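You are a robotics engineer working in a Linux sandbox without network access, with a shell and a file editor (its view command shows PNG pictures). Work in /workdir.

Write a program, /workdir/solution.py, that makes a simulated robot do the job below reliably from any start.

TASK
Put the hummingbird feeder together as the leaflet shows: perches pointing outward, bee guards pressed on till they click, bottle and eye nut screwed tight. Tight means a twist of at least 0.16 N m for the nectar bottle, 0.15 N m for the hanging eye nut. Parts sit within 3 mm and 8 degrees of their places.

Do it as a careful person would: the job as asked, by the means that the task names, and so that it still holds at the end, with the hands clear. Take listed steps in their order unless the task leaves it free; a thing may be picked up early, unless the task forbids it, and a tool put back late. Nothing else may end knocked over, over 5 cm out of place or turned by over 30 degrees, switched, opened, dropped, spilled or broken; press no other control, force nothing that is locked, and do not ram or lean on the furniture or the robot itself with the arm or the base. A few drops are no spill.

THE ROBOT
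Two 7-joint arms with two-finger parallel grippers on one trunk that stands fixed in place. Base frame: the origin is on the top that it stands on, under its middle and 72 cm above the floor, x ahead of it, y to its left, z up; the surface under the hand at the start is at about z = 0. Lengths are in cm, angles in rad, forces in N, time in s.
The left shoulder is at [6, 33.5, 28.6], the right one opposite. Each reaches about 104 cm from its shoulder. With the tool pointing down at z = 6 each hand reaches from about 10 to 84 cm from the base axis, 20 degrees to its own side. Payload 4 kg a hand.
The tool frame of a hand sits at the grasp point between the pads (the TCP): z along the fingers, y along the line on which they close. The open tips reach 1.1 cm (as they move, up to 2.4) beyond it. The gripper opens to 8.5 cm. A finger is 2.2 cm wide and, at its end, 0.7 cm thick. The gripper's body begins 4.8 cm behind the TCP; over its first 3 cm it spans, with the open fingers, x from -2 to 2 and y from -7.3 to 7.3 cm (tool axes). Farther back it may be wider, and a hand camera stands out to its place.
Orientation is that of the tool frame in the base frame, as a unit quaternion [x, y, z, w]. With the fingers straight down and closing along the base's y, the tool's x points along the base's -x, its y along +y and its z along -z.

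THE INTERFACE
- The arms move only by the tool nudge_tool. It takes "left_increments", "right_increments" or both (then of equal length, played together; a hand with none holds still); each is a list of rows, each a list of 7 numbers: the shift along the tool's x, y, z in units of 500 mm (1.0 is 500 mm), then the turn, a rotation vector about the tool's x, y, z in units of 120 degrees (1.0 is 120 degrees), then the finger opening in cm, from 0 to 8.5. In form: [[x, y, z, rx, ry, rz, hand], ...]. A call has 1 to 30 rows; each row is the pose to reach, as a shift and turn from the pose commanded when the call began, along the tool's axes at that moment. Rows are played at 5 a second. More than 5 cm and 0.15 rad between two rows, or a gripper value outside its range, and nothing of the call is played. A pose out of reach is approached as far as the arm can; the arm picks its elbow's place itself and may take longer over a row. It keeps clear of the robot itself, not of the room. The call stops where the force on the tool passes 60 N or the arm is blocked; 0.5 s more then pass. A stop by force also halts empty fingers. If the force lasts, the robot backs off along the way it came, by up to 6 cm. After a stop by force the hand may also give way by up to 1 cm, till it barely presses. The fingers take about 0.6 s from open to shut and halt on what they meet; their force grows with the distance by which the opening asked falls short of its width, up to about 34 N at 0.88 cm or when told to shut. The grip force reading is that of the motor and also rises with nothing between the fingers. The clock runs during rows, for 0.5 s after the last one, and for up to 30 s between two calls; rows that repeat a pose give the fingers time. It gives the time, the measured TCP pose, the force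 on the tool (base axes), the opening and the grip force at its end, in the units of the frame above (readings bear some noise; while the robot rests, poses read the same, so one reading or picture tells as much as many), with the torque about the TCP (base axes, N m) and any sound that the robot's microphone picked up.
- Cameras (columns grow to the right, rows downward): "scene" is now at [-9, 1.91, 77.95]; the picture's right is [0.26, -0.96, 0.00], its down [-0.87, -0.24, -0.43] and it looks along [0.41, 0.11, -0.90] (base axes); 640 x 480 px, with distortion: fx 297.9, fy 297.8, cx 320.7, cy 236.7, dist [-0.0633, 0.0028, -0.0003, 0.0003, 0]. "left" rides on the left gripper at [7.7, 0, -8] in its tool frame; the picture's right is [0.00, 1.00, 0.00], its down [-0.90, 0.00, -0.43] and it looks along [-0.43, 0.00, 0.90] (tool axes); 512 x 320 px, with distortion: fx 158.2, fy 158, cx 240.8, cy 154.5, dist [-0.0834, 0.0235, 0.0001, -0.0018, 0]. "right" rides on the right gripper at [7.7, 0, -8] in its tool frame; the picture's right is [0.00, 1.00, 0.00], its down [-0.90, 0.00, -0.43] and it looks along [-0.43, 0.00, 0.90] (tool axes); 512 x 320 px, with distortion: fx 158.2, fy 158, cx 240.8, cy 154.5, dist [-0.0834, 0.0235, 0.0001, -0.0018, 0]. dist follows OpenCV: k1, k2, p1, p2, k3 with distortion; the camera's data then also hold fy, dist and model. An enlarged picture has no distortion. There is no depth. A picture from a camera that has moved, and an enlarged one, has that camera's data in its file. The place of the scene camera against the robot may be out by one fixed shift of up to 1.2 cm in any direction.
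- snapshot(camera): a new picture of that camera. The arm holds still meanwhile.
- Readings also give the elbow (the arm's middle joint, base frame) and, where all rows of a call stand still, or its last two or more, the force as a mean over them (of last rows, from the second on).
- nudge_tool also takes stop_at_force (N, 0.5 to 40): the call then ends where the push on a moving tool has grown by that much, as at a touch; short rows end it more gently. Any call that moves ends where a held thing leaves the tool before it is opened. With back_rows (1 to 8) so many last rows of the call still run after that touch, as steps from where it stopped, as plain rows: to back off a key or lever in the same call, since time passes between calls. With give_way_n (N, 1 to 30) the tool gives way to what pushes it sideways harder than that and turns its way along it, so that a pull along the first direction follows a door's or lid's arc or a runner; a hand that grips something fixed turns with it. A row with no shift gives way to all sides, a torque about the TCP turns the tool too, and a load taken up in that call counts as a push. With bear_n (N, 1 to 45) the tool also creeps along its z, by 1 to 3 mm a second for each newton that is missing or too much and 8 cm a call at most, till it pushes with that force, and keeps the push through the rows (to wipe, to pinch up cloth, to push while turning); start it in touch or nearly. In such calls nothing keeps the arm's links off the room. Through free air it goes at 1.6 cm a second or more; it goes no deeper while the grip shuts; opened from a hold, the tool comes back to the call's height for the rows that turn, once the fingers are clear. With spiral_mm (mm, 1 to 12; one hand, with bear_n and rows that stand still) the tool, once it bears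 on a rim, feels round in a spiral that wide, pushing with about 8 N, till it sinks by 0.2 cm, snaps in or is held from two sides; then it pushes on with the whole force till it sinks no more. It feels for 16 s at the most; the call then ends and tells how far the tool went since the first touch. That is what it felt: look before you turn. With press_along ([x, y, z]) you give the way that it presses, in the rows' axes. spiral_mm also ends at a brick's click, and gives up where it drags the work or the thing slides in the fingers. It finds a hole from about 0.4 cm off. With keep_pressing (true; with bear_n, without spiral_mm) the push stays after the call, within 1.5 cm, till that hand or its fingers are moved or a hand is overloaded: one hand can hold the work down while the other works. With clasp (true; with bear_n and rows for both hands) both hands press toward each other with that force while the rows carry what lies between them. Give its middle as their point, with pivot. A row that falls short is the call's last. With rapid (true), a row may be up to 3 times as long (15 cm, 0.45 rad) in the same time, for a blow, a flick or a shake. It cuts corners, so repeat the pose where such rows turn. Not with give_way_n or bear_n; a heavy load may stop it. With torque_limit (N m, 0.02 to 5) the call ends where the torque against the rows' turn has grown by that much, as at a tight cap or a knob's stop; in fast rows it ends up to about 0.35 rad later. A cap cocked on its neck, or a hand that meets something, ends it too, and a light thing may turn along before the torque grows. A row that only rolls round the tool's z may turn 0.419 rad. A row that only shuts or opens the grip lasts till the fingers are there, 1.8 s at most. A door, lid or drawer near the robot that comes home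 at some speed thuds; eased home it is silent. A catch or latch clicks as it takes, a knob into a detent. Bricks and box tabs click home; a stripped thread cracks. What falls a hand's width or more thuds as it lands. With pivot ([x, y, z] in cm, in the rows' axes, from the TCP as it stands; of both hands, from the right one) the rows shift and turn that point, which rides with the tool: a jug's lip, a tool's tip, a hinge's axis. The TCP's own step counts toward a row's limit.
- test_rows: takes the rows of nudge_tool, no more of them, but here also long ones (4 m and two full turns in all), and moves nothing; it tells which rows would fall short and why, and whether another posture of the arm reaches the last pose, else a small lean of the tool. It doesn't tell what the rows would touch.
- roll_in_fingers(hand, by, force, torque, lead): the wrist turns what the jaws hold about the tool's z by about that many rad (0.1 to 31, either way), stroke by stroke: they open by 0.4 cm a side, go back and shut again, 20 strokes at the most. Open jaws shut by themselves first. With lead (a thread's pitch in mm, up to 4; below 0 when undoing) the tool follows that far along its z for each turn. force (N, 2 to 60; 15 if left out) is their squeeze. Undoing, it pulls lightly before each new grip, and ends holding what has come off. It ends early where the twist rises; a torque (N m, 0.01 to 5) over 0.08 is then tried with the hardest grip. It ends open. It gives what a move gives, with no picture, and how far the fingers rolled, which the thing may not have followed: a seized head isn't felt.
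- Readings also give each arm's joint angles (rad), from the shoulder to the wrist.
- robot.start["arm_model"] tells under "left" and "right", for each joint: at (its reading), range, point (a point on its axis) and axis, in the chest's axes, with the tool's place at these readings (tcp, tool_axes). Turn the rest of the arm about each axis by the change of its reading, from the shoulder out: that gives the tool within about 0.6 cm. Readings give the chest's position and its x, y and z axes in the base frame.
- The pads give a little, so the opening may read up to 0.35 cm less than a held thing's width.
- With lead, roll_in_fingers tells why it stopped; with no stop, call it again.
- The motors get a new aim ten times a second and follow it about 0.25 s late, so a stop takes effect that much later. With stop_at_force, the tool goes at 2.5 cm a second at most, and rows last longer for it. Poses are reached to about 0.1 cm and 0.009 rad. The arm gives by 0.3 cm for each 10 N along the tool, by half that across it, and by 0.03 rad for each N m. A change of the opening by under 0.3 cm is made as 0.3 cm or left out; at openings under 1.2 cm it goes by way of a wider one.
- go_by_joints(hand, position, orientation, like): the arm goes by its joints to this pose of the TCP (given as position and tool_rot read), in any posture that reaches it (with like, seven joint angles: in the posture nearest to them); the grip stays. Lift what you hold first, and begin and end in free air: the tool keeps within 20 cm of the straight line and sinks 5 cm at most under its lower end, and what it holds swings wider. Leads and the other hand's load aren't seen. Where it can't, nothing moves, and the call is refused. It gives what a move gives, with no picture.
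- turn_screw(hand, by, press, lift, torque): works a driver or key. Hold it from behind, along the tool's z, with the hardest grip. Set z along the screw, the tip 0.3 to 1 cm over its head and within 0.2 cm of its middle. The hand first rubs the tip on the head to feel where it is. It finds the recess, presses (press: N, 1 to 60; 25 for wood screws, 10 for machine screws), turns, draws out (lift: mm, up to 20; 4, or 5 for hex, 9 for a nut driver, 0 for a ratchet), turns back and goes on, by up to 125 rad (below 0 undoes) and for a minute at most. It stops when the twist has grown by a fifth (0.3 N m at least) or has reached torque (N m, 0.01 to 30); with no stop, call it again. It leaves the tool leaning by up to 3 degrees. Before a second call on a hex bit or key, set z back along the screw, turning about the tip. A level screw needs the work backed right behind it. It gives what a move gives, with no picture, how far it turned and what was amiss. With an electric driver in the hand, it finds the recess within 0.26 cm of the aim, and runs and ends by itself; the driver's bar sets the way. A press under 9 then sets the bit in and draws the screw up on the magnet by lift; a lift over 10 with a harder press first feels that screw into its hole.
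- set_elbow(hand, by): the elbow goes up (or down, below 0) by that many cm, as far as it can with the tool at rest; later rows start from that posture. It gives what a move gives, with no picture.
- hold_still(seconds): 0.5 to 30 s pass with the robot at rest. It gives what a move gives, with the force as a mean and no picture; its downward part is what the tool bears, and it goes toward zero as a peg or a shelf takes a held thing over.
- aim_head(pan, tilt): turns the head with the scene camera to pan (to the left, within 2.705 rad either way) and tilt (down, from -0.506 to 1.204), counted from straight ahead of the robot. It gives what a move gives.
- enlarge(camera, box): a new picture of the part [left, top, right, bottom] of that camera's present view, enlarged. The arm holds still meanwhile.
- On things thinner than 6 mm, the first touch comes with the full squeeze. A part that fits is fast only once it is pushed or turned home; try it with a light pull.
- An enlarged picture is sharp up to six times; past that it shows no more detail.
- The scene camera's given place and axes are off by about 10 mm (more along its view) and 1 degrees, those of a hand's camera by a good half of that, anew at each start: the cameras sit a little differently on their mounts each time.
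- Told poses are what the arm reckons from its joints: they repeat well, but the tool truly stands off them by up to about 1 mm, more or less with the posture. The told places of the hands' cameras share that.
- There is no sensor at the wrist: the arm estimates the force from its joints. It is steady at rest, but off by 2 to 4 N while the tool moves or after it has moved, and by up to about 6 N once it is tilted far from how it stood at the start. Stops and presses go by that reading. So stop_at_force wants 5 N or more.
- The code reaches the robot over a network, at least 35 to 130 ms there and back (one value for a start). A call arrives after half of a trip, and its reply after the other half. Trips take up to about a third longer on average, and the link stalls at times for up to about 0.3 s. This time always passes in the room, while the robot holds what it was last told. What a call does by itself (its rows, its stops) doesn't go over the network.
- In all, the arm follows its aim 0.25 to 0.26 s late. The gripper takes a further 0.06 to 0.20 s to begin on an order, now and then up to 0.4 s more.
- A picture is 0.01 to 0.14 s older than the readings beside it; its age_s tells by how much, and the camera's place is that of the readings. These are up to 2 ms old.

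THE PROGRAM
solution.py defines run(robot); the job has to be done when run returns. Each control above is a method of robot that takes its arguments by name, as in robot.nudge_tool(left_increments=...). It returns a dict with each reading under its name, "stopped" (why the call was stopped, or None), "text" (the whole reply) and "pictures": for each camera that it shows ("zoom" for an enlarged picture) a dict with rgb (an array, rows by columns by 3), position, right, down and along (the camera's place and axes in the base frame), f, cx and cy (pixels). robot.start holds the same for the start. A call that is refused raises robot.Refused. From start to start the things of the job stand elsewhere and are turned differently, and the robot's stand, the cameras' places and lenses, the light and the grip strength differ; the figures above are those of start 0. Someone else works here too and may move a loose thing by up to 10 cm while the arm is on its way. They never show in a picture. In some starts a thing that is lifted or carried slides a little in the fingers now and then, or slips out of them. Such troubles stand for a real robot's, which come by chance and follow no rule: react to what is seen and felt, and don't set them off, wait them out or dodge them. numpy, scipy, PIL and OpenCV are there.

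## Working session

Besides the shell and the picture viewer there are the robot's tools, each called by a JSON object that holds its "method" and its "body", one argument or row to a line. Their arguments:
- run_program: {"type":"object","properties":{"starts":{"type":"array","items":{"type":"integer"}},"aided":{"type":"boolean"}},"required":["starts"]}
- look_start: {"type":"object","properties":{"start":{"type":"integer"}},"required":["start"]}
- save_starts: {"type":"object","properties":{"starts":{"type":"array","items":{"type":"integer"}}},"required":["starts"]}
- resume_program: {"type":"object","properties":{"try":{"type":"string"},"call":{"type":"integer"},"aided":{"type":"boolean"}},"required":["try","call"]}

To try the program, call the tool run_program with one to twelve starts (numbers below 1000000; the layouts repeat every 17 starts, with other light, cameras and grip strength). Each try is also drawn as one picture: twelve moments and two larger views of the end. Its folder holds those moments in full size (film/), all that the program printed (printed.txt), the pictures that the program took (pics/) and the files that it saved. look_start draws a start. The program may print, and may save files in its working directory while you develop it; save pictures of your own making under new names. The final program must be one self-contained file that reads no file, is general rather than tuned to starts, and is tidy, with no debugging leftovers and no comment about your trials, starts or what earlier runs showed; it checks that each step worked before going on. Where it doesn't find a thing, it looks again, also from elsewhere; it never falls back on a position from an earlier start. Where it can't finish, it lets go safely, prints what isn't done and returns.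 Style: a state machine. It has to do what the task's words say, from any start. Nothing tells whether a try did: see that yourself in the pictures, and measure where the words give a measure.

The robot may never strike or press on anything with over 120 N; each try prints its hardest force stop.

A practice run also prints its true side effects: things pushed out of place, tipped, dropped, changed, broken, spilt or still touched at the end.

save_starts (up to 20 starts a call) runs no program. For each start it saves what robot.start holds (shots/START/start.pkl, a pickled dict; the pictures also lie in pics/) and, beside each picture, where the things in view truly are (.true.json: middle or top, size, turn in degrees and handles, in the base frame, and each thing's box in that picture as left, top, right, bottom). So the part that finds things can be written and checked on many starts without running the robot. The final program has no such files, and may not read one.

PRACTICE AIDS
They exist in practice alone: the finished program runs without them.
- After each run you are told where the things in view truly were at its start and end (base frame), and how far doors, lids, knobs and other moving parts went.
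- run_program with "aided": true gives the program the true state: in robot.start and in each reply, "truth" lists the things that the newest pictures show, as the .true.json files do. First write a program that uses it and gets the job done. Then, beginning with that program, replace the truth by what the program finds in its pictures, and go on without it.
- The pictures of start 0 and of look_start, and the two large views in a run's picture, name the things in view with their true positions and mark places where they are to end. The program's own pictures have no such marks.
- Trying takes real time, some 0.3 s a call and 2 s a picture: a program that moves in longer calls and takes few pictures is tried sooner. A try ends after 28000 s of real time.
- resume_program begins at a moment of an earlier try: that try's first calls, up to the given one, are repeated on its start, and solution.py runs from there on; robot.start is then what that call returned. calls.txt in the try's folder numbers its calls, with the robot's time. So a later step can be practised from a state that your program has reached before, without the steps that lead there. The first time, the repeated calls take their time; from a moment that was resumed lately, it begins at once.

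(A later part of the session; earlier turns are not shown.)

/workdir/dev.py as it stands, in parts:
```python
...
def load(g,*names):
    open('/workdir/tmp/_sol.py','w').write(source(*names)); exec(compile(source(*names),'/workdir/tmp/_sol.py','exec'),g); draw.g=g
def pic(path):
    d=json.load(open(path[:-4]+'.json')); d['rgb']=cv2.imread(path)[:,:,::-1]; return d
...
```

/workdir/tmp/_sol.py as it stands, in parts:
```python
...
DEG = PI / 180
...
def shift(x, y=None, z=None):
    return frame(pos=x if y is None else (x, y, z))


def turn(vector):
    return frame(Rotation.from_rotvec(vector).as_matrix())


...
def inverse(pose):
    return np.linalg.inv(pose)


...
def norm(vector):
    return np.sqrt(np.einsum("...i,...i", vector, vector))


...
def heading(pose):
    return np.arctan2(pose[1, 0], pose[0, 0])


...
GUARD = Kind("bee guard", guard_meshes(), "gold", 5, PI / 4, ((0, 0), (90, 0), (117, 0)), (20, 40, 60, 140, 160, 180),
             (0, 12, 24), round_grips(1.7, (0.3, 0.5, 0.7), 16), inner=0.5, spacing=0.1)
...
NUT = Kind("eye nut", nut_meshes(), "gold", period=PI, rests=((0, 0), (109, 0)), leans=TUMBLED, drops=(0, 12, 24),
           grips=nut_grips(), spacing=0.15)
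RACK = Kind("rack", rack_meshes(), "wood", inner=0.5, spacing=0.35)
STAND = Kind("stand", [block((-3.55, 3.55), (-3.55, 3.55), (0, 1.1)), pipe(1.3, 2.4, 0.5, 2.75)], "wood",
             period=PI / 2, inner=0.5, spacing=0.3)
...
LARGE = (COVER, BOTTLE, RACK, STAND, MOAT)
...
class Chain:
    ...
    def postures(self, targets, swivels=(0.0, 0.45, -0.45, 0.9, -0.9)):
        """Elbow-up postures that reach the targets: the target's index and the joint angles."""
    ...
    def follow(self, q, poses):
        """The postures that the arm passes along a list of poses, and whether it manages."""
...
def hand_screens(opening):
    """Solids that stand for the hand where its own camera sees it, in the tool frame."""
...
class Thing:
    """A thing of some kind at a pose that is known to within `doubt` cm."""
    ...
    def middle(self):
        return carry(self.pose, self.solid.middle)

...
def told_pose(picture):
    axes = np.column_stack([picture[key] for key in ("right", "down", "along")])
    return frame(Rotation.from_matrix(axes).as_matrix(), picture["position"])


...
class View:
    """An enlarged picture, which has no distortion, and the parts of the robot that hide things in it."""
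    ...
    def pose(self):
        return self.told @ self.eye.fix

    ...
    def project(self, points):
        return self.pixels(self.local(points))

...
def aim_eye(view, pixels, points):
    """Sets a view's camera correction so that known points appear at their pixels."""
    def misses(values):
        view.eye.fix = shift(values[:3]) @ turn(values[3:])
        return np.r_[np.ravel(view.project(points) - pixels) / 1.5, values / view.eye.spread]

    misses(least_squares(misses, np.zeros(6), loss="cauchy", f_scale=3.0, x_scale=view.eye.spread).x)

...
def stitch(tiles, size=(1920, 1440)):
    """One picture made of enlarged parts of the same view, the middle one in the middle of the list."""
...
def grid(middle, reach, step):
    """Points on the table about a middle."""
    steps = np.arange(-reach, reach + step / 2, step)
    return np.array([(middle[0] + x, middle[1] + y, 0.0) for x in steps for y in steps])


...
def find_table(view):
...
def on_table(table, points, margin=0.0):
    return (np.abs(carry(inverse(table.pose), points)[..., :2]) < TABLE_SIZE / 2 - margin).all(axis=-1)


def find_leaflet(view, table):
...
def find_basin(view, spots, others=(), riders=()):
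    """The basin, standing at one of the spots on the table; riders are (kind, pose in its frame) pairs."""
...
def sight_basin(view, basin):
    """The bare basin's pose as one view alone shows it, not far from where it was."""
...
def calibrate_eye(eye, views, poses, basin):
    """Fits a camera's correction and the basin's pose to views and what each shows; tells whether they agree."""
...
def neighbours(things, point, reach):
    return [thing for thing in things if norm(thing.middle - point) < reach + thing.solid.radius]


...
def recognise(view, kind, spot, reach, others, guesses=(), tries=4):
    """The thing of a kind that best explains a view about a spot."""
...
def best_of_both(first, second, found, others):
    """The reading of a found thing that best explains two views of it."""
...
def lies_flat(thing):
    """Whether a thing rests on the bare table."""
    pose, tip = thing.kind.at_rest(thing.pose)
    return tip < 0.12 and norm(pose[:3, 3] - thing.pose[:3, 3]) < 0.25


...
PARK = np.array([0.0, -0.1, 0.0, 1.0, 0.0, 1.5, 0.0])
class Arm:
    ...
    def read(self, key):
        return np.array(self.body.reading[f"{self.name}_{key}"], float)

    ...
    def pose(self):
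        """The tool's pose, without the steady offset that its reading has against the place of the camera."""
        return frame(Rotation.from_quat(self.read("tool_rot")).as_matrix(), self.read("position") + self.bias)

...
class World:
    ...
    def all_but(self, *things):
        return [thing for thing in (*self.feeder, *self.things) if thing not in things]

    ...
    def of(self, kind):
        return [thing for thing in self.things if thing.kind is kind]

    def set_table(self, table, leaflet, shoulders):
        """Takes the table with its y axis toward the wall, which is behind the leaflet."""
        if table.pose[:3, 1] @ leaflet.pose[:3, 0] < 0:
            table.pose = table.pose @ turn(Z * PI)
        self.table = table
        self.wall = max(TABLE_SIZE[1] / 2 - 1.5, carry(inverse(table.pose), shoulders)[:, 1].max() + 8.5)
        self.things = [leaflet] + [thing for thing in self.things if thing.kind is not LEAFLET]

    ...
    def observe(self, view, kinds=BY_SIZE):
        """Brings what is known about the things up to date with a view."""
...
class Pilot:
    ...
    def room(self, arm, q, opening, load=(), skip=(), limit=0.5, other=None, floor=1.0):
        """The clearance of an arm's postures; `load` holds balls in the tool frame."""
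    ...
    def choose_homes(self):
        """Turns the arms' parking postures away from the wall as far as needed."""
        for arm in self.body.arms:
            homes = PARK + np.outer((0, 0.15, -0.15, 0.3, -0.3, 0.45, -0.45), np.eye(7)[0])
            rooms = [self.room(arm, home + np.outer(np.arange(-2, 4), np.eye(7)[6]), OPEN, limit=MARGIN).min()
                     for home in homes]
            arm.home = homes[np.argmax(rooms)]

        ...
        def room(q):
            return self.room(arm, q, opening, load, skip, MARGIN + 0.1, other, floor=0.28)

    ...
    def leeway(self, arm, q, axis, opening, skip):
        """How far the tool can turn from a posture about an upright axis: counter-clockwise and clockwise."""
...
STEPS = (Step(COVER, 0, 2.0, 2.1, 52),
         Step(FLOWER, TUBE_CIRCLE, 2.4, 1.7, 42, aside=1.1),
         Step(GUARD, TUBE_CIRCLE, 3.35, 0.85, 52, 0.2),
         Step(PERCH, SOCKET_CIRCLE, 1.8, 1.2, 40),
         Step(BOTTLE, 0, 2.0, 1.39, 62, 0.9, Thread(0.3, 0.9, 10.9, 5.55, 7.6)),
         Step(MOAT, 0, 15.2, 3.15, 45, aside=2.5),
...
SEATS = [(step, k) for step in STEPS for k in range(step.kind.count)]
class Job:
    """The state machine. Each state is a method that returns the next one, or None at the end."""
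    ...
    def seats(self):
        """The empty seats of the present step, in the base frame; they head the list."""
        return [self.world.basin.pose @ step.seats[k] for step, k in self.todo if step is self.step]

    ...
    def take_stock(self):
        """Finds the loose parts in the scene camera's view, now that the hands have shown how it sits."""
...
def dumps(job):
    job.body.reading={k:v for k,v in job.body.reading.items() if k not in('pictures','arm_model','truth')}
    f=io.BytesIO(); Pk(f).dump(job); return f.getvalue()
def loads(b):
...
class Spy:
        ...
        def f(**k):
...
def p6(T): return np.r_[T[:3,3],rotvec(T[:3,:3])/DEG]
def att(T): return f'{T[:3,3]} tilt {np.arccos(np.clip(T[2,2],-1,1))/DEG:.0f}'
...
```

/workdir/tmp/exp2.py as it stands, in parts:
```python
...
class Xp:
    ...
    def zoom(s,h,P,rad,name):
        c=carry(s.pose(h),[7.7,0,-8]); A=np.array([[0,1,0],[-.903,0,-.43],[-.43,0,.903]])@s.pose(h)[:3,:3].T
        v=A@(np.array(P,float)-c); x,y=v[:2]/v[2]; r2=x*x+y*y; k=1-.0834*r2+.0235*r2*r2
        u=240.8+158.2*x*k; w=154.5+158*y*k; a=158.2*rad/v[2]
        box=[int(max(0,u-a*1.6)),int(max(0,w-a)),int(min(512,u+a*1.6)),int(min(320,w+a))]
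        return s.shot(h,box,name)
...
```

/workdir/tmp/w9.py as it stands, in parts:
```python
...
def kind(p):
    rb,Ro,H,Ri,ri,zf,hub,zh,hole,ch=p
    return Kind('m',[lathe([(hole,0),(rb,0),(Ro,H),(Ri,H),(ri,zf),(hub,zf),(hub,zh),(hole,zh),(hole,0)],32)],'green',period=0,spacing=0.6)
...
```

View /workdir/tmp/a.png

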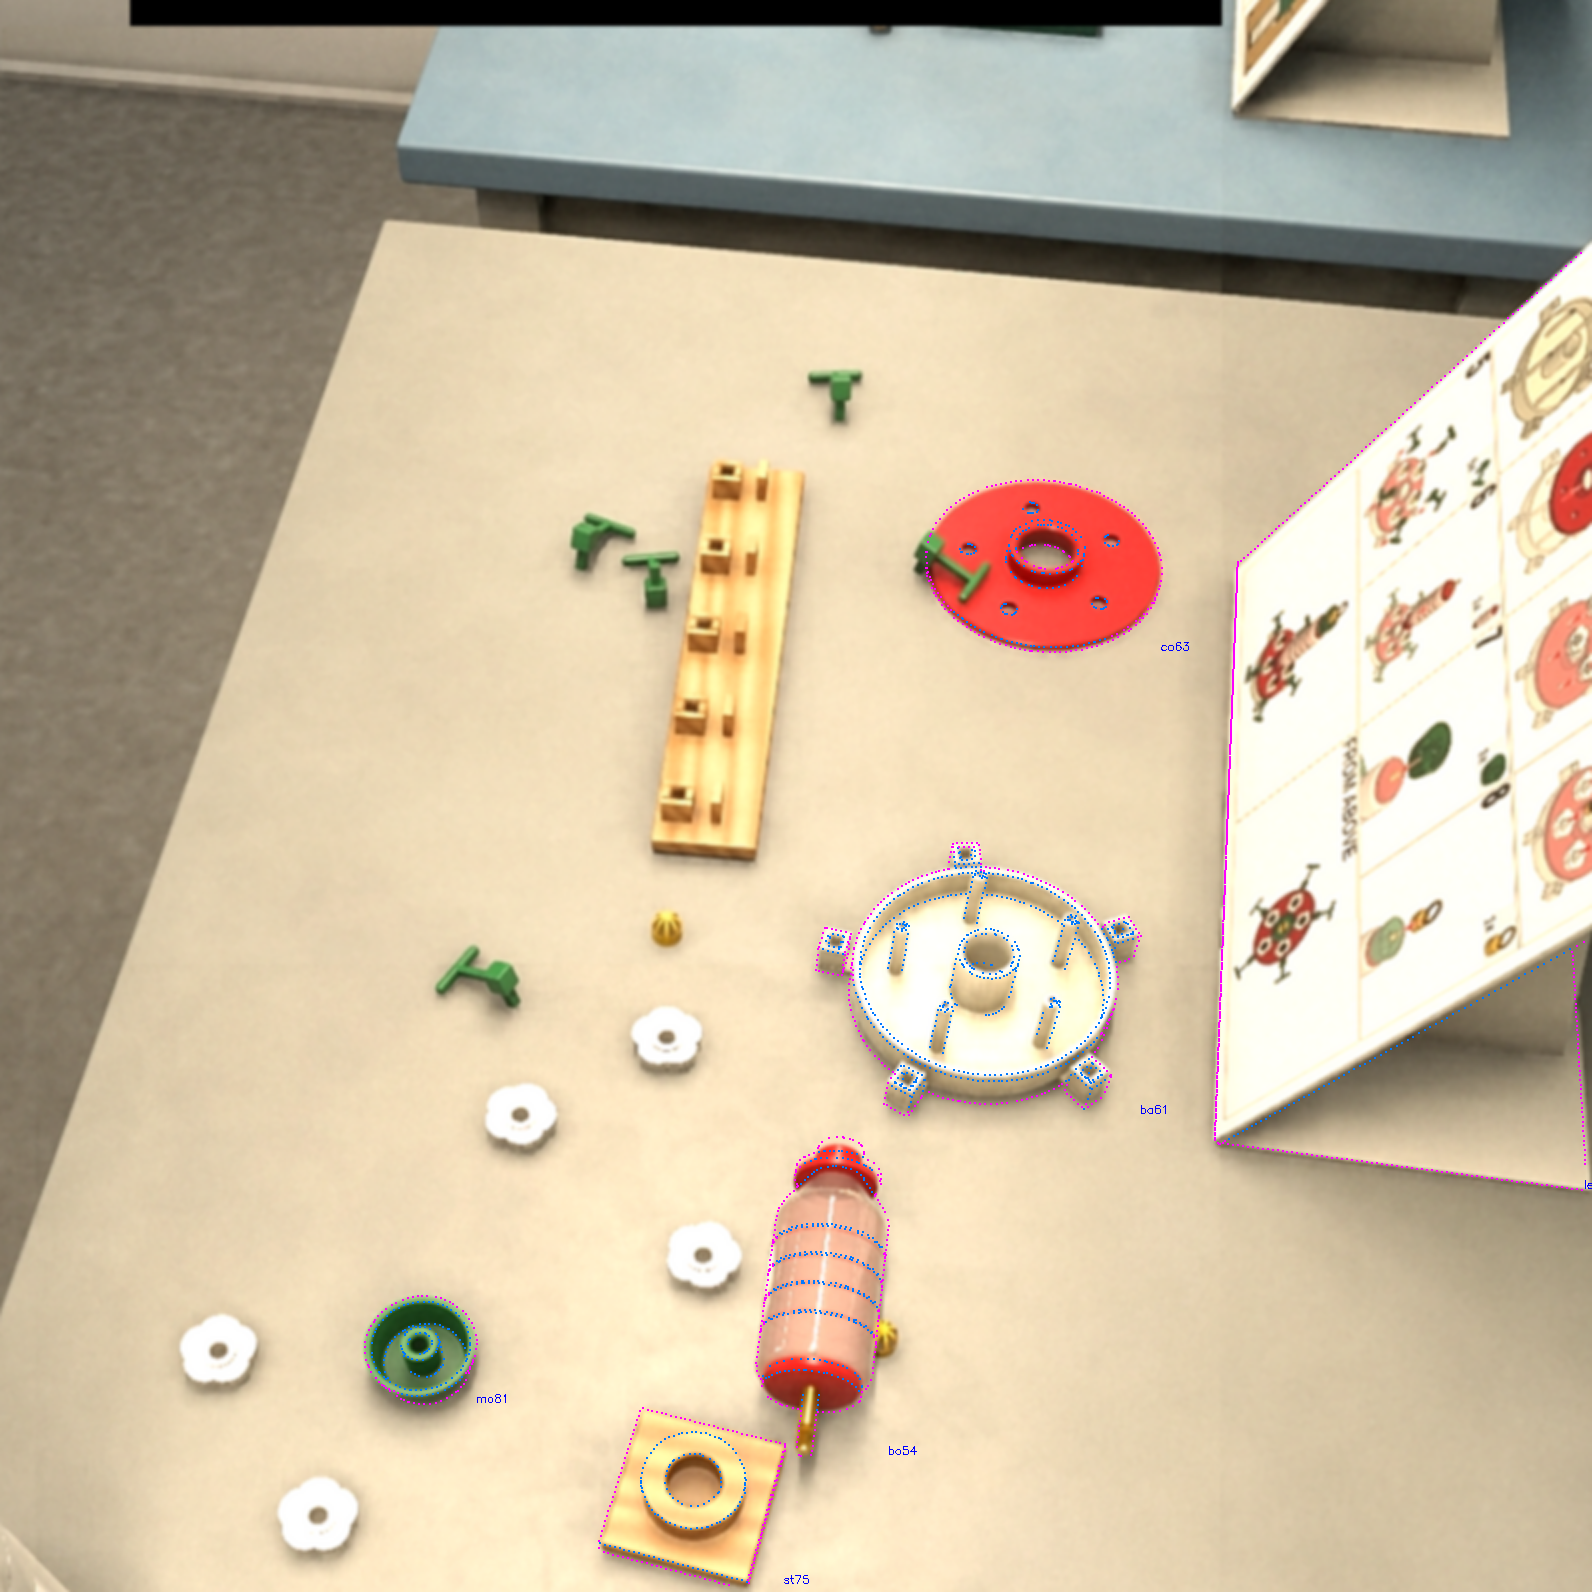

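```bash
cd /workdir && cat > tmp/t20013d.py <<'E'
exec(open('off.py').read())
fs=sorted(glob.glob('runs/019_start20013/pics/*zoom.png'),key=lambda f:int(f.split('/')[-1].split('_')[0]))
start=pickle.load(open('shots/4/start.pkl','rb'))
class R: pass
r=R(); r.start=start
job=Job(r); body=job.body; world=job.world
balls=np.vstack([body.trunk,*(a.balls(PARK) for a in body.arms)])
over=view=View(stitch([pic(f) for f in fs[:9]]),body.eye,balls=balls)
table=find_table(view); leaflet=find_leaflet(view,table)
spots = grid(table.middle, 76, 0.7)
basin = find_basin(view, spots[on_table(table, spots, 6)], [leaflet])
world.feeder=[basin]; world.set_table(table,leaflet,[a.chain.shoulder for a in body.arms])
world.observe(view,LARGE)
for t in world.all_but(): t.doubt=3.0
marks={t:t.middle for t in world.all_but()}
def V(k,arm,w=8.5):
    p=pic(fs[k]); tool=told_pose(p)@inverse(arm.mount)
    return View(p,arm.eye,[(s,tool) for s in hand_screens(w)],body.trunk)
L,Rr=body.arms
for arm,ks in ((L,(9,10,11,12)),(Rr,(14,15,16,17))):
    views,poses=[],[]
    for k in ks:
        views.append(V(k,arm)); poses.append(sight_basin(views[-1],basin)); basin.pose=shift(*poses[-1][:2,3],0)@turn(Z*heading(poses[-1]))
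    print(calibrate_eye(arm.eye,views,poses,basin),p6(arm.eye.fix),basin.middle)
basin.doubt=.1
def show(tag): print(tag,[(t.kind.name[-6:],t.middle[:2].round(1).tolist(),round(float(t.score),2),t.doubt) for t in world.things if t.kind in (RACK,STAND,NUT,GUARD)])
print([json.load(open(fs[k][:-4]+'.json')).keys() for k in (19,)])
for k,arm in ((19,Rr),(20,Rr),(21,Rr)): world.observe(V(k,arm),LARGE); show(k)
pairs=[(over.project(m),t.middle) for t,m in marks.items() if t.doubt<1 and t in world.all_but()]
aim_eye(over,*map(np.array,zip(*pairs)))
job.overview=over; job.take_stock(); show('stock')
pickle.dump(dumps(job),open('tmp/j20013.pkl','wb'))
for k in (22,23): world.observe(V(k,Rr)); show(k)
for k in range(24,132):
    d=json.load(open(fs[k][:-4]+'.json')); p=np.array(d['position']); a=np.array(d['along']); hit=(p-a*p[2]/a[2])
    if d['f']<400 and p[2]>18.5 and norm(hit[:2]-(60,10))<30: print(k,p.round(),hit[:2].round(),round(d['f']),end=' | ')
E
OMP_NUM_THREADS=1 python tmp/t20013d.py
```

```text
True [-0.51 -0.09  0.11  0.06 -0.32  0.07] [53.33 -5.66  2.05]
True [ 0.1   0.01  1.15 -0.35  0.11 -0.08] [53.47 -5.57  2.03]
[dict_keys(['position', 'right', 'down', 'along', 'f', 'cx', 'cy', 'age_s'])]
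19 [('stand', [21.5, 4.9], 0.75, 3.0)]
20 [('stand', [20.8, 5.3], 0.9, 0.5)]
21 [('stand', [20.8, 5.3], 0.89, 0.5)]
stock [('stand', [20.8, 5.3], 0.83, 0.9), ('ye nut', [10.4, 5.3], 0.68, 0.9), (' guard', [54.1, 11.9], 0.74, 0.9), (' guard', [6.2, 21.8], 0.67, 0.9), (' guard', [16.6, -9.0], 0.67, 0.9), (' guard', [30.8, -2.5], 0.66, 0.9), (' guard', [3.8, 13.7], 0.64, 0.9)]
22 [('stand', [87.4, 12.1], 0.61, 0.15), ('ye nut', [10.4, 5.3], 0.68, 0.9), (' guard', [54.1, 11.9], 0.74, 0.9), (' guard', [6.2, 21.8], 0.67, 0.9), (' guard', [16.6, -9.0], 0.67, 0.9), (' guard', [30.8, -2.5], 0.66, 0.9), (' guard', [3.8, 13.7], 0.64, 0.9)]
23 [('stand', [87.4, 12.1], 0.61, 0.15), ('ye nut', [10.4, 5.3], 0.68, 0.9), (' guard', [54.1, 11.9], 0.74, 0.9), (' guard', [6.2, 21.8], 0.67, 0.9), (' guard', [16.6, -9.0], 0.67, 0.9), (' guard', [30.8, -2.5], 0.66, 0.9), (' guard', [3.8, 13.7], 0.64, 0.9)]
30 [47. -7. 22.] [49. -6.] 210 | 31 [47. -7. 22.] [49. -6.] 262 | 32 [55. -5. 20.] [57. -5.] 257 | 33 [53. -6. 20.] [54. -5.] 221 | 34 [53. -6. 20.] [54. -5.] 270 | 35 [33. 13. 23.] [36. 15.] 330 | 39 [52. -5. 19.] [ 48. -13.] 193 | 43 [39. 15. 23.] [53.  7.] 330 | 47 [52. -7. 19.] [ 58. -13.] 196 | 55 [45. -1. 19.] [52. -7.] 245 | 63 [53. -7. 19.] [61. -3.] 196 | 67 [78. 27. 23.] [80. 24.] 349 | 68 [77. 24. 24.] [79. 20.] 349 | 88 [51. -5. 19.] [55.  3.] 211 | 92 [54.  3. 23.] [54. 19.] 349 | 104 [59. -4. 19.] [51. -0.] 234 | 106 [60. -5. 19.] [53. -1.] 242 | 108 [59. -7. 20.] [52. -0.] 239 | 114 [ 46. -13.  19.] [52. -6.] 255 | 116 [ 45. -14.  19.] [51. -8.] 257 | 118 [ 50. -17.  20.] [50. -8.] 265 | 123 [ 57. -11.  19.] [58. -2.] 223 | 125 [ 57. -12.  20.] [58. -4.] 238 | 127 [ 58. -13.  20.] [58. -3.] 237 | 128 [54. 21. 23.] [54.  4.] 330 | 
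```

```bash
cd /workdir && cat > tmp/t20013e.py <<'E'
exec(open('off.py').read())
fs=sorted(glob.glob('runs/019_start20013/pics/*zoom.png'),key=lambda f:int(f.split('/')[-1].split('_')[0]))
job=loads(pickle.load(open('tmp/j20013.pkl','rb'))); body=job.body; world=job.world; L,Rr=body.arms
def V(k,arm,w=8.5):
    p=pic(fs[k]); tool=told_pose(p)@inverse(arm.mount)
    return View(p,arm.eye,[(s,tool) for s in hand_screens(w)],body.trunk)
def show(tag): print(tag,[(t.kind.name[-6:],t.middle[:2].round(1).tolist(),round(float(t.score),2),t.doubt) for t in world.things if t.kind in (RACK,STAND) or norm(t.middle-(54,12,1))<5])
for k in (22,23,28,35,43,67,68,92,128): world.observe(V(k,Rr)); show(k)
part=min(world.of(GUARD),key=lambda t:norm(t.middle-(54,12,1)))
first,second=V(129,Rr),V(130,Rr); others=neighbours(world.all_but(part),part.middle,12)
f=recognise(first,GUARD,part.middle,0.5,others,[part.pose],5); print(att(f.pose),f.score,lies_flat(f))
f=best_of_both(first,second,f,others); print(att(f.pose),f.score,lies_flat(f))
E
OMP_NUM_THREADS=1 python tmp/t20013e.py
```

```text
Traceback (most recent call last):
  File "/workdir/tmp/t20013e.py", line 3, in <module>
    job=loads(pickle.load(open('tmp/j20013.pkl','rb'))); body=job.body; world=job.world; L,Rr=body.arms
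  File "/workdir/tmp/_sol.py", line 3001, in loads
    j=Up(io.BytesIO(b)).load()
AttributeError: Can't get attribute 'R' on <module '__main__' from '/workdir/tmp/t20013e.py'>
```

```bash
cd /workdir && sed -i '1a class R: pass' tmp/t20013e.py && OMP_NUM_THREADS=1 python tmp/t20013e.py
```

```text
22 [('stand', [87.4, 12.1], 0.61, 0.15), (' guard', [54.1, 11.9], 0.74, 0.9)]
23 [('stand', [87.4, 12.1], 0.61, 0.15), (' guard', [54.1, 11.9], 0.74, 0.9)]
28 [('stand', [87.4, 12.1], 0.61, 0.15), (' guard', [54.1, 11.9], 0.74, 0.9)]
35 [('stand', [87.4, 12.1], 0.61, 0.15), (' guard', [54.3, 11.8], 0.72, 0.15)]
43 [('stand', [87.4, 12.1], 0.61, 0.15), (' guard', [54.3, 11.8], 0.72, 0.15)]
67 [('stand', [87.4, 12.1], 0.61, 0.15), (' guard', [54.3, 11.8], 0.72, 0.15)]
68 [('rack', [67.9, 10.8], 0.58, 0.15), ('stand', [87.4, 12.1], 0.61, 0.15), (' guard', [54.3, 11.8], 0.72, 0.15)]
92 [('rack', [67.9, 10.8], 0.58, 0.15), ('stand', [87.4, 12.1], 0.61, 0.15), (' guard', [54.3, 11.8], 0.72, 0.15), (' guard', [53.4, 12.3], 0.47, 0.15)]
128 [('rack', [67.9, 10.8], 0.58, 0.15), ('stand', [87.4, 12.1], 0.61, 0.15), (' guard', [54.3, 11.8], 0.72, 0.15), (' guard', [53.4, 12.3], 0.47, 0.15)]
[54.29 11.78 -0.03] tilt 0 0.0 True
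[54.69 11.78 -0.23] tilt 34 0.00968158835671369 False
```

```bash
cd /workdir && cat src/d_kin.py | sed -n 1,187p; sed -n 1,160p src/g_robot.py
```

```text
# ---------------------------------------------------------------- kinematics

class Chain:
    """Forward and inverse kinematics of one arm, for many postures at once."""

    def __init__(self, model, chest):
        self.point = carry(chest, model["point"])
        self.axis = unit(np.array(model["axis"]) @ chest[:3, :3].T)
        axes = Rotation.from_matrix(np.array(model["tool_axes"]).T).as_matrix()
        self.tool = chest @ frame(axes, model["tcp"])
        self.tool, self.point, self.axis = self.forward(-np.array(model["at"]))
        self.low, self.high = np.array(model["range"]).T
        self.high[3] -= 0.07
        self.shoulder = self.point[1]
        self.upper, self.fore = np.diff(self.point[[1, 3, 5], 2])
        self.hand = self.tool[2, 3] - self.point[5, 2]
        self.sense = np.sign(self.axis.sum(axis=1))

    def forward(self, q):
        """Tool pose, joint points and joint axes."""
        q = np.asarray(q, float)
        rot = np.broadcast_to(np.eye(3), q.shape[:-1] + (3, 3))
        pos = np.zeros(q.shape[:-1] + (3,))
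        points, axes = [], []
        for k in range(7):
            skew = cross(np.eye(3), self.axis[k])
            value = q[..., k, None, None]
            points.append(rot @ self.point[k] + pos)
            axes.append(rot @ self.axis[k])
            rot = rot @ (np.eye(3) + np.sin(value) * skew + (1 - np.cos(value)) * (skew @ skew))
            pos = points[-1] - rot @ self.point[k]
        tool = np.zeros(q.shape[:-1] + (4, 4))
        tool[..., :3, :3] = rot @ self.tool[:3, :3]
        tool[..., :3, 3] = rot @ self.tool[:3, 3] + pos
        tool[..., 3, 3] = 1
        return tool, np.stack(points, -2), np.stack(axes, -2)

    def settle(self, q, target, rounds=3):
        """Least-motion steps toward the target, as the arm takes them; also the miss."""
        for last in [False] * rounds + [True]:
            tool, points, axes = self.forward(q)
            twist = 0.5 * sum(cross(tool[..., :3, k], target[..., :3, k]) for k in range(3))
            error = np.concatenate([(target[..., :3, 3] - tool[..., :3, 3]) / 100, twist], -1)
            if last:
                return q, 100 * norm(error[..., :3]) + 20 * norm(twist)
            jac = np.concatenate([cross(axes, tool[..., None, :3, 3] - points) / 100, axes], -1)
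            square = np.swapaxes(jac, -1, -2) @ jac + 1e-5 * np.eye(6)
            q = q + np.clip((jac @ np.linalg.solve(square, error[..., None]))[..., 0], -0.4, 0.4)

    def slack(self, q):
        """How far the nearest joint is from its end."""
        return np.minimum(q - self.low, self.high - q).min(axis=-1)

    def within_reach(self, wrists):
        distance = norm(wrists - self.shoulder)
        return (distance > 25) & (distance < self.upper + self.fore - 0.15)

    def postures(self, targets, swivels=(0.0, 0.45, -0.45, 0.9, -0.9)):
        """Elbow-up postures that reach the targets: the target's index and the joint angles."""
        targets = np.asarray(targets)
        wrist = (targets[:, :3, 3] - self.hand * targets[:, :3, 2] - self.shoulder)[:, None]
        cosine = (norm(wrist) ** 2 - self.upper ** 2 - self.fore ** 2) / (2 * self.upper * self.fore)
        q = np.zeros((len(targets), len(swivels), 7))
        q[..., 2] = swivels
        q[..., 3] = np.arccos(np.clip(cosine, -1, 0.995))
        out = self.fore * np.sin(q[..., 3])
        ahead, aside = out * np.cos(q[..., 2]), out * np.sin(q[..., 2])
        up = self.upper + self.fore * np.cos(q[..., 3])
        rise = np.clip(wrist[..., 2] / np.hypot(ahead, up), -1, 1)
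        q[..., 1] = np.arccos(rise) - np.arctan2(ahead, up)
        reach = ahead * np.cos(q[..., 1]) + up * np.sin(q[..., 1])
        q[..., 0] = wrap(np.arctan2(wrist[..., 1], wrist[..., 0]) - np.arctan2(aside, reach))
        index = np.repeat(np.arange(len(targets)), len(swivels))
        near = cosine[index, 0] < 1.02
        q, index = q.reshape(-1, 7)[near], index[near]
        if not len(q):
            return index, q
        bare = self.forward(q * self.sense)[0][:, :3, :3] @ self.tool[:3, :3].T
        rest = np.swapaxes(bare, 1, 2) @ targets[index, :3, :3] @ self.tool[:3, :3].T
        q[:, 4] = np.arctan2(rest[:, 1, 2], rest[:, 0, 2])
        q[:, 5] = np.arccos(np.clip(rest[:, 2, 2], -1, 1))
        q[:, 6] = np.arctan2(rest[:, 2, 1], -rest[:, 2, 0])
        flipped = wrap(q * [1, 1, 1, 1, 1, -1, 1] + [0, 0, 0, 0, PI, 0, PI])
        q, index = np.vstack([q, flipped]) * self.sense, np.tile(index, 2)
        natural = (self.slack(q) > -0.05) & (np.abs(q[:, 4]) < 2.3)
        q, index = q[natural], index[natural]
        q, miss = self.settle(q, targets[index], 4)
        good = (miss < 0.05) & (self.slack(q) > 0.04)
        return index[good], q[good]

    def follow(self, q, poses):
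        """The postures that the arm passes along a list of poses, and whether it manages."""
        path, good = [], True
        for pose in poses:
            after, miss = self.settle(q, pose)
            good = good & (miss < 0.1) & (self.slack(after) > 0.03)
            good = good & (np.abs(after - q).max(axis=-1) < 0.45)
            q = after
            path.append(q)
        return np.array(path), good



# ---------------------------------------------------------------- the robot's body, as balls (x, y, z, radius)

OPEN = 8.5
SIDEWAYS = frame(np.column_stack([Y, Z, X]))


def tip_reach(opening):
    """How far the finger tips stand beyond the tool point."""
    return np.sqrt(5.715 ** 2 - (opening / 2 - 0.55) ** 2) - 3.27


def beads(start, end, radius, count):
    return [(*point, radius) for point in np.linspace(start, end, count)]


def finger_balls(opening):
    """Both fingers' last 4 cm, in the tool frame."""
    y, z = opening / 2, tip_reach(opening)
    one = [ball for back in (0.36, 0.9, 1.45)
           for ball in beads((-0.77, y + 0.36, z - back), (0.77, y + 0.36, z - back), 0.41, 4)]
    one += [(x, y + 0.65, z - back, 0.72) for x in (-0.55, 0.55) for back in (2.2, 3.0)]
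    return np.vstack([one, np.multiply(one, (1, -1, 1, 1))])


@functools.lru_cache(None)
def hand_balls(opening):
    """The hand with its fingers and cameras, in the tool frame."""
    y, z, shut = opening / 2, tip_reach(opening), 1 - opening / OPEN
    knuckle, elbow = np.array([0, y + 2.4, z - 5.2]), np.array([0, 6.2 - 0.7 * shut, -8.7 + 2.3 * shut])
    one = [(x, y + 1.0, z - 4.2, 1.1) for x in (-0.95, 0.95)] + beads(knuckle, elbow, 1.45, 3)
    one += [(x, y / 2 + 1.1, z / 2 - 6.1, 1.4) for x in (-0.95, 0.95)] + [(0, 1.6, -8.9, 3.3)]
    one += [(-4.0, 1.0, -10.8, 2.2), (-4.0, 1.0, -13.8, 2.2), (5.9, 3.2, -15.8, 2.5)]
    middle = [(0, 0, -11.6, 4.6), (0, 0, -15.5, 4.6), (5.9, 0, -15.8, 2.5), (5.3, 0, -10.8, 1.6), (8.4, 0, -9.6, 2.5)]
    return np.vstack([finger_balls(opening), one, np.multiply(one, (1, -1, 1, 1)), middle])


@functools.lru_cache(None)
def hand_screens(opening):
    """Solids that stand for the hand where its own camera sees it, in the tool frame."""
    y, z = opening / 2, tip_reach(opening)
    links = [([(y + 0.75, z - 0.9), (y + 0.3, z - 0.9), (y + 0.3, z - 4.6), (y + 1.45, z - 4.6),
               (y + 1.4, z - 2.0)], 1.15),
             ([(y + 1.4, z - 3.5), (y, z - 3.8), (0.6 * y, -8), (7.4, -8), (y + 3.2, z - 4.7)], 1.2),
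             ([(y + 1.4, z - 3.9), (y, z - 3.9), (0.6, -7.8), (2.1, -7.8)], 2.0)]
    meshes = [block((-1.13, 1.13), (y - 0.03, y + 0.75), (z - 3.8, z + 0.03))]
    meshes += [placed(SIDEWAYS, prism(outline, -half, half)) for outline, half in links]
    meshes += [placed(turn(Z * PI), mesh) for mesh in meshes] + [block((-3.2, 3.2), (-2.5, 2.5), (-8, -6.2))]
    return [Solid(mesh, spacing=20) for mesh in meshes]


def fingertip_meshes():
    """The faces of the shut fingers that are turned to their own camera, in the tool frame."""
    links = [(-1.18, -1.7), (1.18, -1.7), (1.18, 0.84), (1.03, 1.27), (-1.03, 1.27), (-1.18, 0.84)]
    return [block((1.09, 1.1), (-0.56, 0.56), (-1.3, 2.11)), placed(SIDEWAYS, prism(links, 1.08, 1.09))]


FINGERTIPS = Kind("finger tips", fingertip_meshes(), inner=0.5, spacing=1.0)


def moved_balls(poses, balls):
    centres = carry(poses, balls[:, :3])
    return np.concatenate([centres, np.broadcast_to(balls[:, 3:], (*centres.shape[:-1], 1))], -1)


def link_balls(points):
    """The upper arm, the forearm and the wrist, from the joint points."""
    shoulder, elbow, wrist, flange = (points[..., k, None, :] for k in (1, 3, 5, 6))
    links = [(shoulder, elbow, np.linspace(0.2, 1, 7), 6.6), (elbow, wrist, np.linspace(0.2, 1, 6), 5.4),
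             (wrist, flange, np.array([0.5, 1.0]), 4.6)]
    return np.concatenate([np.concatenate([start + (end - start) * shares[:, None],
                                           np.full((*points.shape[:-2], len(shares), 1), radius)], -1)
                           for start, end, shares, radius in links], -2)


def column_balls(chain):
    """An arm's fixed foot and its shoulder."""
    x, y, z = chain.shoulder
    return np.array(beads((x, y, 0), (x, y, 18), 4.85, 10) + beads((x - 3.5, y, 1), (x - 3.5, y, 7), 3.0, 3)
                    + [(x, y, z - 5, 5.8), (x, y, z + 1, 6.4)])


MAST = np.array([(0, 0, 0.5, 5.3), (0, 0, 3.5, 5.3), (0, 0, 7, 4.8), (-8, 0, 10, 4.0), (-12, 0, 78, 9.0)]
                + beads((-5, 0, 10.5), (4.8, 0, 10.5), 3.4, 5) + beads((0, 0, 12), (-16.5, 0, 76), 2.6, 24))


# ---------------------------------------------------------------- the robot

BACK = 5.0
CAMERA = np.array([7.7, 0.0, -8.0])
GIVE = 0.03
PARK = np.array([0.0, -0.1, 0.0, 1.0, 0.0, 1.5, 0.0])


class Arm:
    """One arm, its camera and what it holds."""

    def __init__(self, name, body, start):
        self.name, self.body, self.eye = name, body, Eye()
        self.chain = Chain(start["arm_model"][name], frame(np.transpose(start["chest axes"]), start["chest position"]))
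        self.column = column_balls(self.chain)
        picture = start["pictures"][name]
        self.lens = np.array([[picture["f"], 0, picture["cx"]], [0, picture["fy"], picture["cy"]], [0, 0, 1]])
        self.distortion, self.size = np.array(picture["dist"], float), np.array(picture["rgb"].shape[1::-1])
        self.bias = np.zeros(3)
        self.bias = picture["position"] - carry(self.pose, CAMERA)
        self.bias *= norm(self.bias) < 0.5
        self.mount = inverse(self.pose) @ told_pose(picture)
        self.opening, self.load, self.hold, self.held_width = OPEN, None, None, 0.0
        self.home = PARK

    def read(self, key):
        return np.array(self.body.reading[f"{self.name}_{key}"], float)

    @property
    def q(self):
        return self.read("joint angles")

    @property
    def pose(self):
        """The tool's pose, without the steady offset that its reading has against the place of the camera."""
        return frame(Rotation.from_quat(self.read("tool_rot")).as_matrix(), self.read("position") + self.bias)

    @property
    def width(self):
        return round(float(np.clip(self.read("grip_width"), 0, OPEN)), 1)

    @property
    def other(self):
        return self.body.arms[1 - self.body.arms.index(self)]

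    @property
    def twist(self):
        """The torque against a clockwise turn about the upright."""
        return self.read("ft_torque")[2]

    @property
    def parked(self):
        return self.is_at(self.parking(self.q))

    def parking(self, q):
        """The posture that has the arm out of the way, with the hand rolled as in another one."""
        return np.r_[self.home[:6], q[6]]

    def is_at(self, q):
        """Whether the arm stands in a posture, but for a little swivel."""
        points = self.chain.forward([self.q, q])[1]
        return norm(points[0] - points[1]).max() < 2.5 and np.abs(self.q - q)[3:].max() < 0.25

    def balls(self, q):
        tool, points, _ = self.chain.forward(q)
        return np.vstack([link_balls(points), moved_balls(tool, hand_balls(self.width))])

    def glide(self, poses, **options):
        """Moves the tool through poses; returns the last reply, which tells if it was stopped."""
        for first in range(0, len(poses), 30):
            local = inverse(self.pose) @ np.array(poses[first:first + 30])
            rows = np.column_stack([local[:, :3, 3] / 50, rotvec(local[:, :3, :3]) / (2 * PI / 3),
                                    np.full(len(local), self.opening)])
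            reply = self.body.call("nudge_tool", **{self.name + "_increments": rows.tolist()}, **options)
            if reply["stopped"]:
                break
        return reply

    def line(self, target, step=1.5, **options):
        return self.glide(between(self.pose, target, step), **options)

    def grip(self, opening):
        self.opening = float(np.clip(opening, 0, OPEN))
        self.glide([self.pose])

    def take(self, part, hold):
        """Notes a part as held, at a pose in the tool frame."""
        self.load, self.hold, self.held_width = part, hold, self.width

    @property
    def cargo(self):
        """The balls that stand for the load in the tool frame, in a list that is empty without a load."""
        return [moved_balls(self.hold, self.load.kind.balls)] if self.load else []

    @property
    def lost_load(self):
        return bool(self.load) and self.width < max(self.held_width - 0.35, 0.15)

    def check_load(self):
        if self.lost_load:
            raise Trouble(f"the {self.load.kind.name} slipped out of the fingers")

    def measure_load(self, view, others):
        """Finds out from a view how the load sits in the fingers; tells whether it was seen."""
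        load = self.load
        tool, tried = load.pose @ inverse(self.hold), []
        view = view.around(load.middle, load.solid.radius + 1.5, 60 / load.solid.radius + 20)
        for swivel in (0, 0.3, -0.3, 0.6, -0.6, 0.9, -0.9):
            trial = Thing(load.kind, tool @ turn_about(Y * swivel, Z * (tip_reach(self.width) - 0.4)) @ self.hold)
            trial.expect(HELD, tool[:3, :3])
            slide(view, trial, 0.8, others, level=False)
            if swivel or norm(trial.pose[:3, 3] - load.pose[:3, 3]) > 0.25:
                trial.expect(LOOSE, tool[:3, :3])
            fit([trial], [view], reaches_for(view, trial, 0.15), others)
            tried.append(trial)
            if trial.score > SURE:
                break
        best = max(tried, key=lambda trial: trial.score)
        if best.score > 0.38:
            load.pose, load.score, self.hold = best.pose, best.score, inverse(tool) @ best.pose
        return best.score > 0.38

    def bear(self, force, poses=(), **options):
        """Pushes straight down with a force, standing still or moving through poses."""
        return self.glide(poses or [self.pose] * 5, bear_n=force, press_along=(-self.pose[2, :3]).tolist(), **options)

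    def ease(self):
        """Takes the push off the tool."""
        self.line(shift(Z * GIVE * max(self.read("contact_force")[2], 0)) @ self.pose)

    def orbit(self, axis, by, step=0.14):
        """Poses that turn the tool clockwise, seen from above, about an upright axis."""
        return [turn_about(-Z * part, axis) @ self.pose for part in np.linspace(0, by, int(abs(by) / step) + 2)[1:]]

    def roll(self, by, step=0.4):
        """Poses that turn the tool about its own axis, clockwise as the hand sees it."""
        return [self.pose @ turn(Z * part) for part in np.linspace(0, by, int(abs(by) / step) + 2)[1:]]

    def rolled_since(self, pose):
        return (heading(inverse(pose) @ self.pose) + 0.5) % (2 * PI) - 0.5

    def release(self, opening):
        """Lets go of the load and backs off."""
        self.load.pose = self.pose @ self.hold
        self.load = None
        self.grip(opening)
        self.line(self.pose @ shift(0, 0, -BACK), 1.0)

    def swing_to(self, q):
        """Goes to a posture by the joints or, if the robot will not do that, along the same way with the tool."""
        tool = self.chain.forward(q)[0]
        try:
            return self.body.call("go_by_joints", hand=self.name, position=tool[:3, 3].tolist(),
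                                  orientation=Rotation.from_matrix(tool[:3, :3]).as_quat().tolist(), like=q.tolist())
        except Trouble:
            way = np.linspace(self.q, q, int(np.abs(q - self.q).max() / 0.03) + 2)
            return self.glide(self.chain.forward(way)[0][1:])
```

{"method": "save_starts", "body": {
  "starts": [101]
}}

```text
shots/101: start.pkl, pics/000_scene.true.json, pics/000_right.true.json, pics/000_left.true.json
```

```bash
cd /workdir && cat > tmp/t101.py <<'E'
exec(open('off.py').read())
class R: pass
fs=sorted(glob.glob('runs/019_start101/pics/*zoom.png'),key=lambda f:int(f.split('/')[-1].split('_')[0]))
start=pickle.load(open('shots/101/start.pkl','rb'))
r=R(); r.start=start
job=Job(r); body=job.body; world=job.world; pilot=job.pilot
balls=np.vstack([body.trunk,*(a.balls(PARK) for a in body.arms)])
over=view=View(stitch([pic(f) for f in fs[:9]]),body.eye,balls=balls)
table=find_table(view); leaflet=find_leaflet(view,table)
spots = grid(table.middle, 76, 0.7)
basin = find_basin(view, spots[on_table(table, spots, 6)], [leaflet])
print(basin.middle, leaflet.middle)
d=np.array([63.9,-2.5,0])-basin.middle*(1,1,0); leaflet.pose=shift(d)@leaflet.pose; table.pose=shift(d)@table.pose
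world.feeder=[basin]; world.set_table(table,leaflet,[a.chain.shoulder for a in body.arms]); leaflet.doubt=1.0
pilot.choose_homes()
basin.pose=shift(64.8,-1.5,0)@turn(Z*-97*DEG); basin.doubt=.1
for step,k in SEATS: world.feeder.append(Thing(step.kind,basin.pose@step.seats[k]@shift(Z*step.rest*(step.kind is NUT))))
part=world.feeder[-1]; thread=STEPS[-1].thread
job.body.robot=None; pickle.dump(dumps(job),open('tmp/j101.pkl','wb'))
for arm in body.arms: print(arm.chain.shoulder,arm.chain.upper,arm.chain.fore,arm.chain.hand,arm.home)
for spin in (0,0.8,1.6,2.4):
  tools = [part.pose@turn(Z*spin) @ twin @ thread.grasp for twin in part.kind.twins]
  for arm in body.arms:
    index,q=arm.chain.postures(tools,(0.0,0.45,-0.45))
    print(spin,arm.name,tools[0][:3,3],norm(tools[0][:3,3]+Z*arm.chain.hand-arm.chain.shoulder),len(q))
    if len(q):
      for rise in (8,5,3):
        raised,able=arm.chain.follow(q,[shift(Z*rise*s)@np.array(tools)[index] for s in (.3,.6,1)])
        print('  ',rise,able.astype(int),[round(pilot.room(arm,np.vstack([q[k],raised[:,k]]),thread.opening,skip=[part]).min(),1) for k in range(len(q))])
      print('  ',[np.round(pilot.leeway(arm,q[k],tools[0][:3,3],thread.opening,[part]),1).tolist() for k in range(len(q))], q[:,3])
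E
OMP_NUM_THREADS=1 python tmp/t101.py
```

```text
[63.08 -0.32  2.04] [ 60.68 -25.79  13.04]
[ 5.99 33.54 28.58] 42.083814898744535 31.43873698014258 30.950125472582727 [ 0.  -0.1  0.   1.   0.   1.5  0. ]
[  5.99 -33.53  28.58] 42.080964429378625 31.431972676312228 30.950124873549044 [ 0.  -0.1  0.   1.   0.   1.5  0. ]
0 left [64.8  -1.5  22.36] 72.78882167081969 6
   8 [0 0 0 0 0 0] [np.float64(0.5), np.float64(0.5), np.float64(0.5), np.float64(0.5), np.float64(0.5), np.float64(0.5)]
   5 [0 0 0 0 0 0] [np.float64(0.5), np.float64(0.5), np.float64(0.5), np.float64(0.5), np.float64(0.5), np.float64(0.5)]
   3 [0 0 0 0 0 0] [np.float64(0.5), np.float64(0.5), np.float64(0.5), np.float64(0.5), np.float64(0.5), np.float64(0.5)]
   [[5.2, 0.0], [5.2, 0.0], [5.2, 0.0], [2.2, 3.2], [2.4, 3.0], [2.2, 3.2]] [0.33 0.35 0.32 0.33 0.35 0.32]
0 right [64.8  -1.5  22.36] 71.38417011491133 6
   8 [0 0 0 0 0 0] [np.float64(0.5), np.float64(0.5), np.float64(0.5), np.float64(0.5), np.float64(0.5), np.float64(0.5)]
   5 [1 1 1 1 1 1] [np.float64(0.5), np.float64(0.5), np.float64(0.5), np.float64(0.5), np.float64(0.5), np.float64(0.5)]
   3 [1 1 1 1 1 1] [np.float64(0.5), np.float64(0.5), np.float64(0.5), np.float64(0.5), np.float64(0.5), np.float64(0.5)]
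   [[0.2, 5.2], [0.3, 5.2], [0.0, 5.2], [3.4, 2.1], [3.4, 2.0], [3.3, 2.2]] [0.51 0.5  0.53 0.51 0.5  0.53]
0.8 left [64.8  -1.5  22.36] 72.78882167081969 6
   8 [0 0 0 0 0 0] [np.float64(-0.5), np.float64(0.5), np.float64(0.5), np.float64(-0.3), np.float64(0.5), np.float64(0.5)]
   5 [0 0 0 0 0 0] [np.float64(0.5), np.float64(0.5), np.float64(0.5), np.float64(0.5), np.float64(0.5), np.float64(0.5)]
   3 [0 0 0 0 0 0] [np.float64(0.5), np.float64(0.5), np.float64(0.5), np.float64(0.5), np.float64(0.5), np.float64(0.5)]
   [[4.6, 0.8], [4.8, 0.6], [4.6, 0.9], [1.5, 3.9], [1.5, 3.9], [1.3, 4.0]] [0.33 0.35 0.32 0.33 0.35 0.32]
0.8 right [64.8  -1.5  22.36] 71.38417011491133 5
   8 [0 0 0 0 0] [np.float64(0.5), np.float64(0.5), np.float64(0.5), np.float64(0.5), np.float64(0.5)]
   5 [1 1 1 1 1] [np.float64(0.5), np.float64(0.5), np.float64(0.5), np.float64(0.5), np.float64(0.5)]
   3 [1 1 1 1 1] [np.float64(0.5), np.float64(0.5), np.float64(0.5), np.float64(0.5), np.float64(0.5)]
   [[0.0, 0.0], [5.2, 0.0], [2.6, 3.0], [2.7, 2.8], [2.4, 3.0]] [0.51 0.53 0.51 0.5  0.53]
1.6 left [64.8  -1.5  22.36] 72.78882167081969 6
   8 [0 0 0 0 0 0] [np.float64(0.2), np.float64(0.5), np.float64(0.5), np.float64(-0.7), np.float64(0.5), np.float64(0.5)]
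   5 [0 0 0 0 0 0] [np.float64(0.5), np.float64(0.5), np.float64(0.5), np.float64(0.5), np.float64(0.5), np.float64(0.5)]
   3 [0 0 0 0 0 0] [np.float64(0.5), np.float64(0.5), np.float64(0.5), np.float64(0.5), np.float64(0.5), np.float64(0.5)]
   [[3.9, 1.5], [3.9, 1.5], [3.8, 1.6], [0.8, 4.8], [0.8, 4.6], [0.6, 4.8]] [0.33 0.35 0.32 0.33 0.35 0.32]
1.6 right [64.8  -1.5  22.36] 71.38417011491133 6
   8 [0 0 0 0 0 0] [np.float64(0.5), np.float64(0.5), np.float64(0.5), np.float64(0.5), np.float64(0.5), np.float64(0.5)]
   5 [1 1 1 1 1 1] [np.float64(0.5), np.float64(0.5), np.float64(0.5), np.float64(0.5), np.float64(0.5), np.float64(0.5)]
   3 [1 1 1 1 1 1] [np.float64(0.5), np.float64(0.5), np.float64(0.5), np.float64(0.5), np.float64(0.5), np.float64(0.5)]
   [[5.0, 0.6], [5.1, 0.4], [5.0, 0.6], [1.8, 3.8], [1.8, 3.8], [1.6, 3.9]] [0.51 0.5  0.53 0.52 0.5  0.53]
2.4 left [64.8  -1.5  22.36] 72.78882167081969 6
   8 [0 0 0 0 0 0] [np.float64(0.5), np.float64(0.5), np.float64(0.5), np.float64(0.5), np.float64(0.5), np.float64(0.5)]
   5 [0 0 0 0 0 0] [np.float64(0.5), np.float64(0.5), np.float64(0.5), np.float64(0.5), np.float64(0.5), np.float64(0.5)]
   3 [0 0 0 0 0 0] [np.float64(0.5), np.float64(0.5), np.float64(0.5), np.float64(0.5), np.float64(0.5), np.float64(0.5)]
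   [[3.0, 2.4], [3.2, 2.2], [3.0, 2.4], [0.0, 5.2], [0.0, 5.2], [0.0, 5.2]] [0.33 0.35 0.32 0.33 0.34 0.32]
2.4 right [64.8  -1.5  22.36] 71.38417011491133 6
   8 [0 0 0 0 0 0] [np.float64(0.5), np.float64(0.5), np.float64(0.5), np.float64(0.5), np.float64(0.5), np.float64(0.5)]
   5 [1 1 1 1 1 1] [np.float64(0.5), np.float64(0.5), np.float64(0.5), np.float64(0.5), np.float64(0.5), np.float64(0.5)]
   3 [1 1 1 1 1 1] [np.float64(0.5), np.float64(0.5), np.float64(0.5), np.float64(0.5), np.float64(0.5), np.float64(0.5)]
   [[4.2, 1.3], [4.2, 1.2], [4.0, 1.5], [0.9, 4.6], [1.0, 4.5], [0.8, 4.6]] [0.51 0.5  0.53 0.51 0.5  0.53]
```

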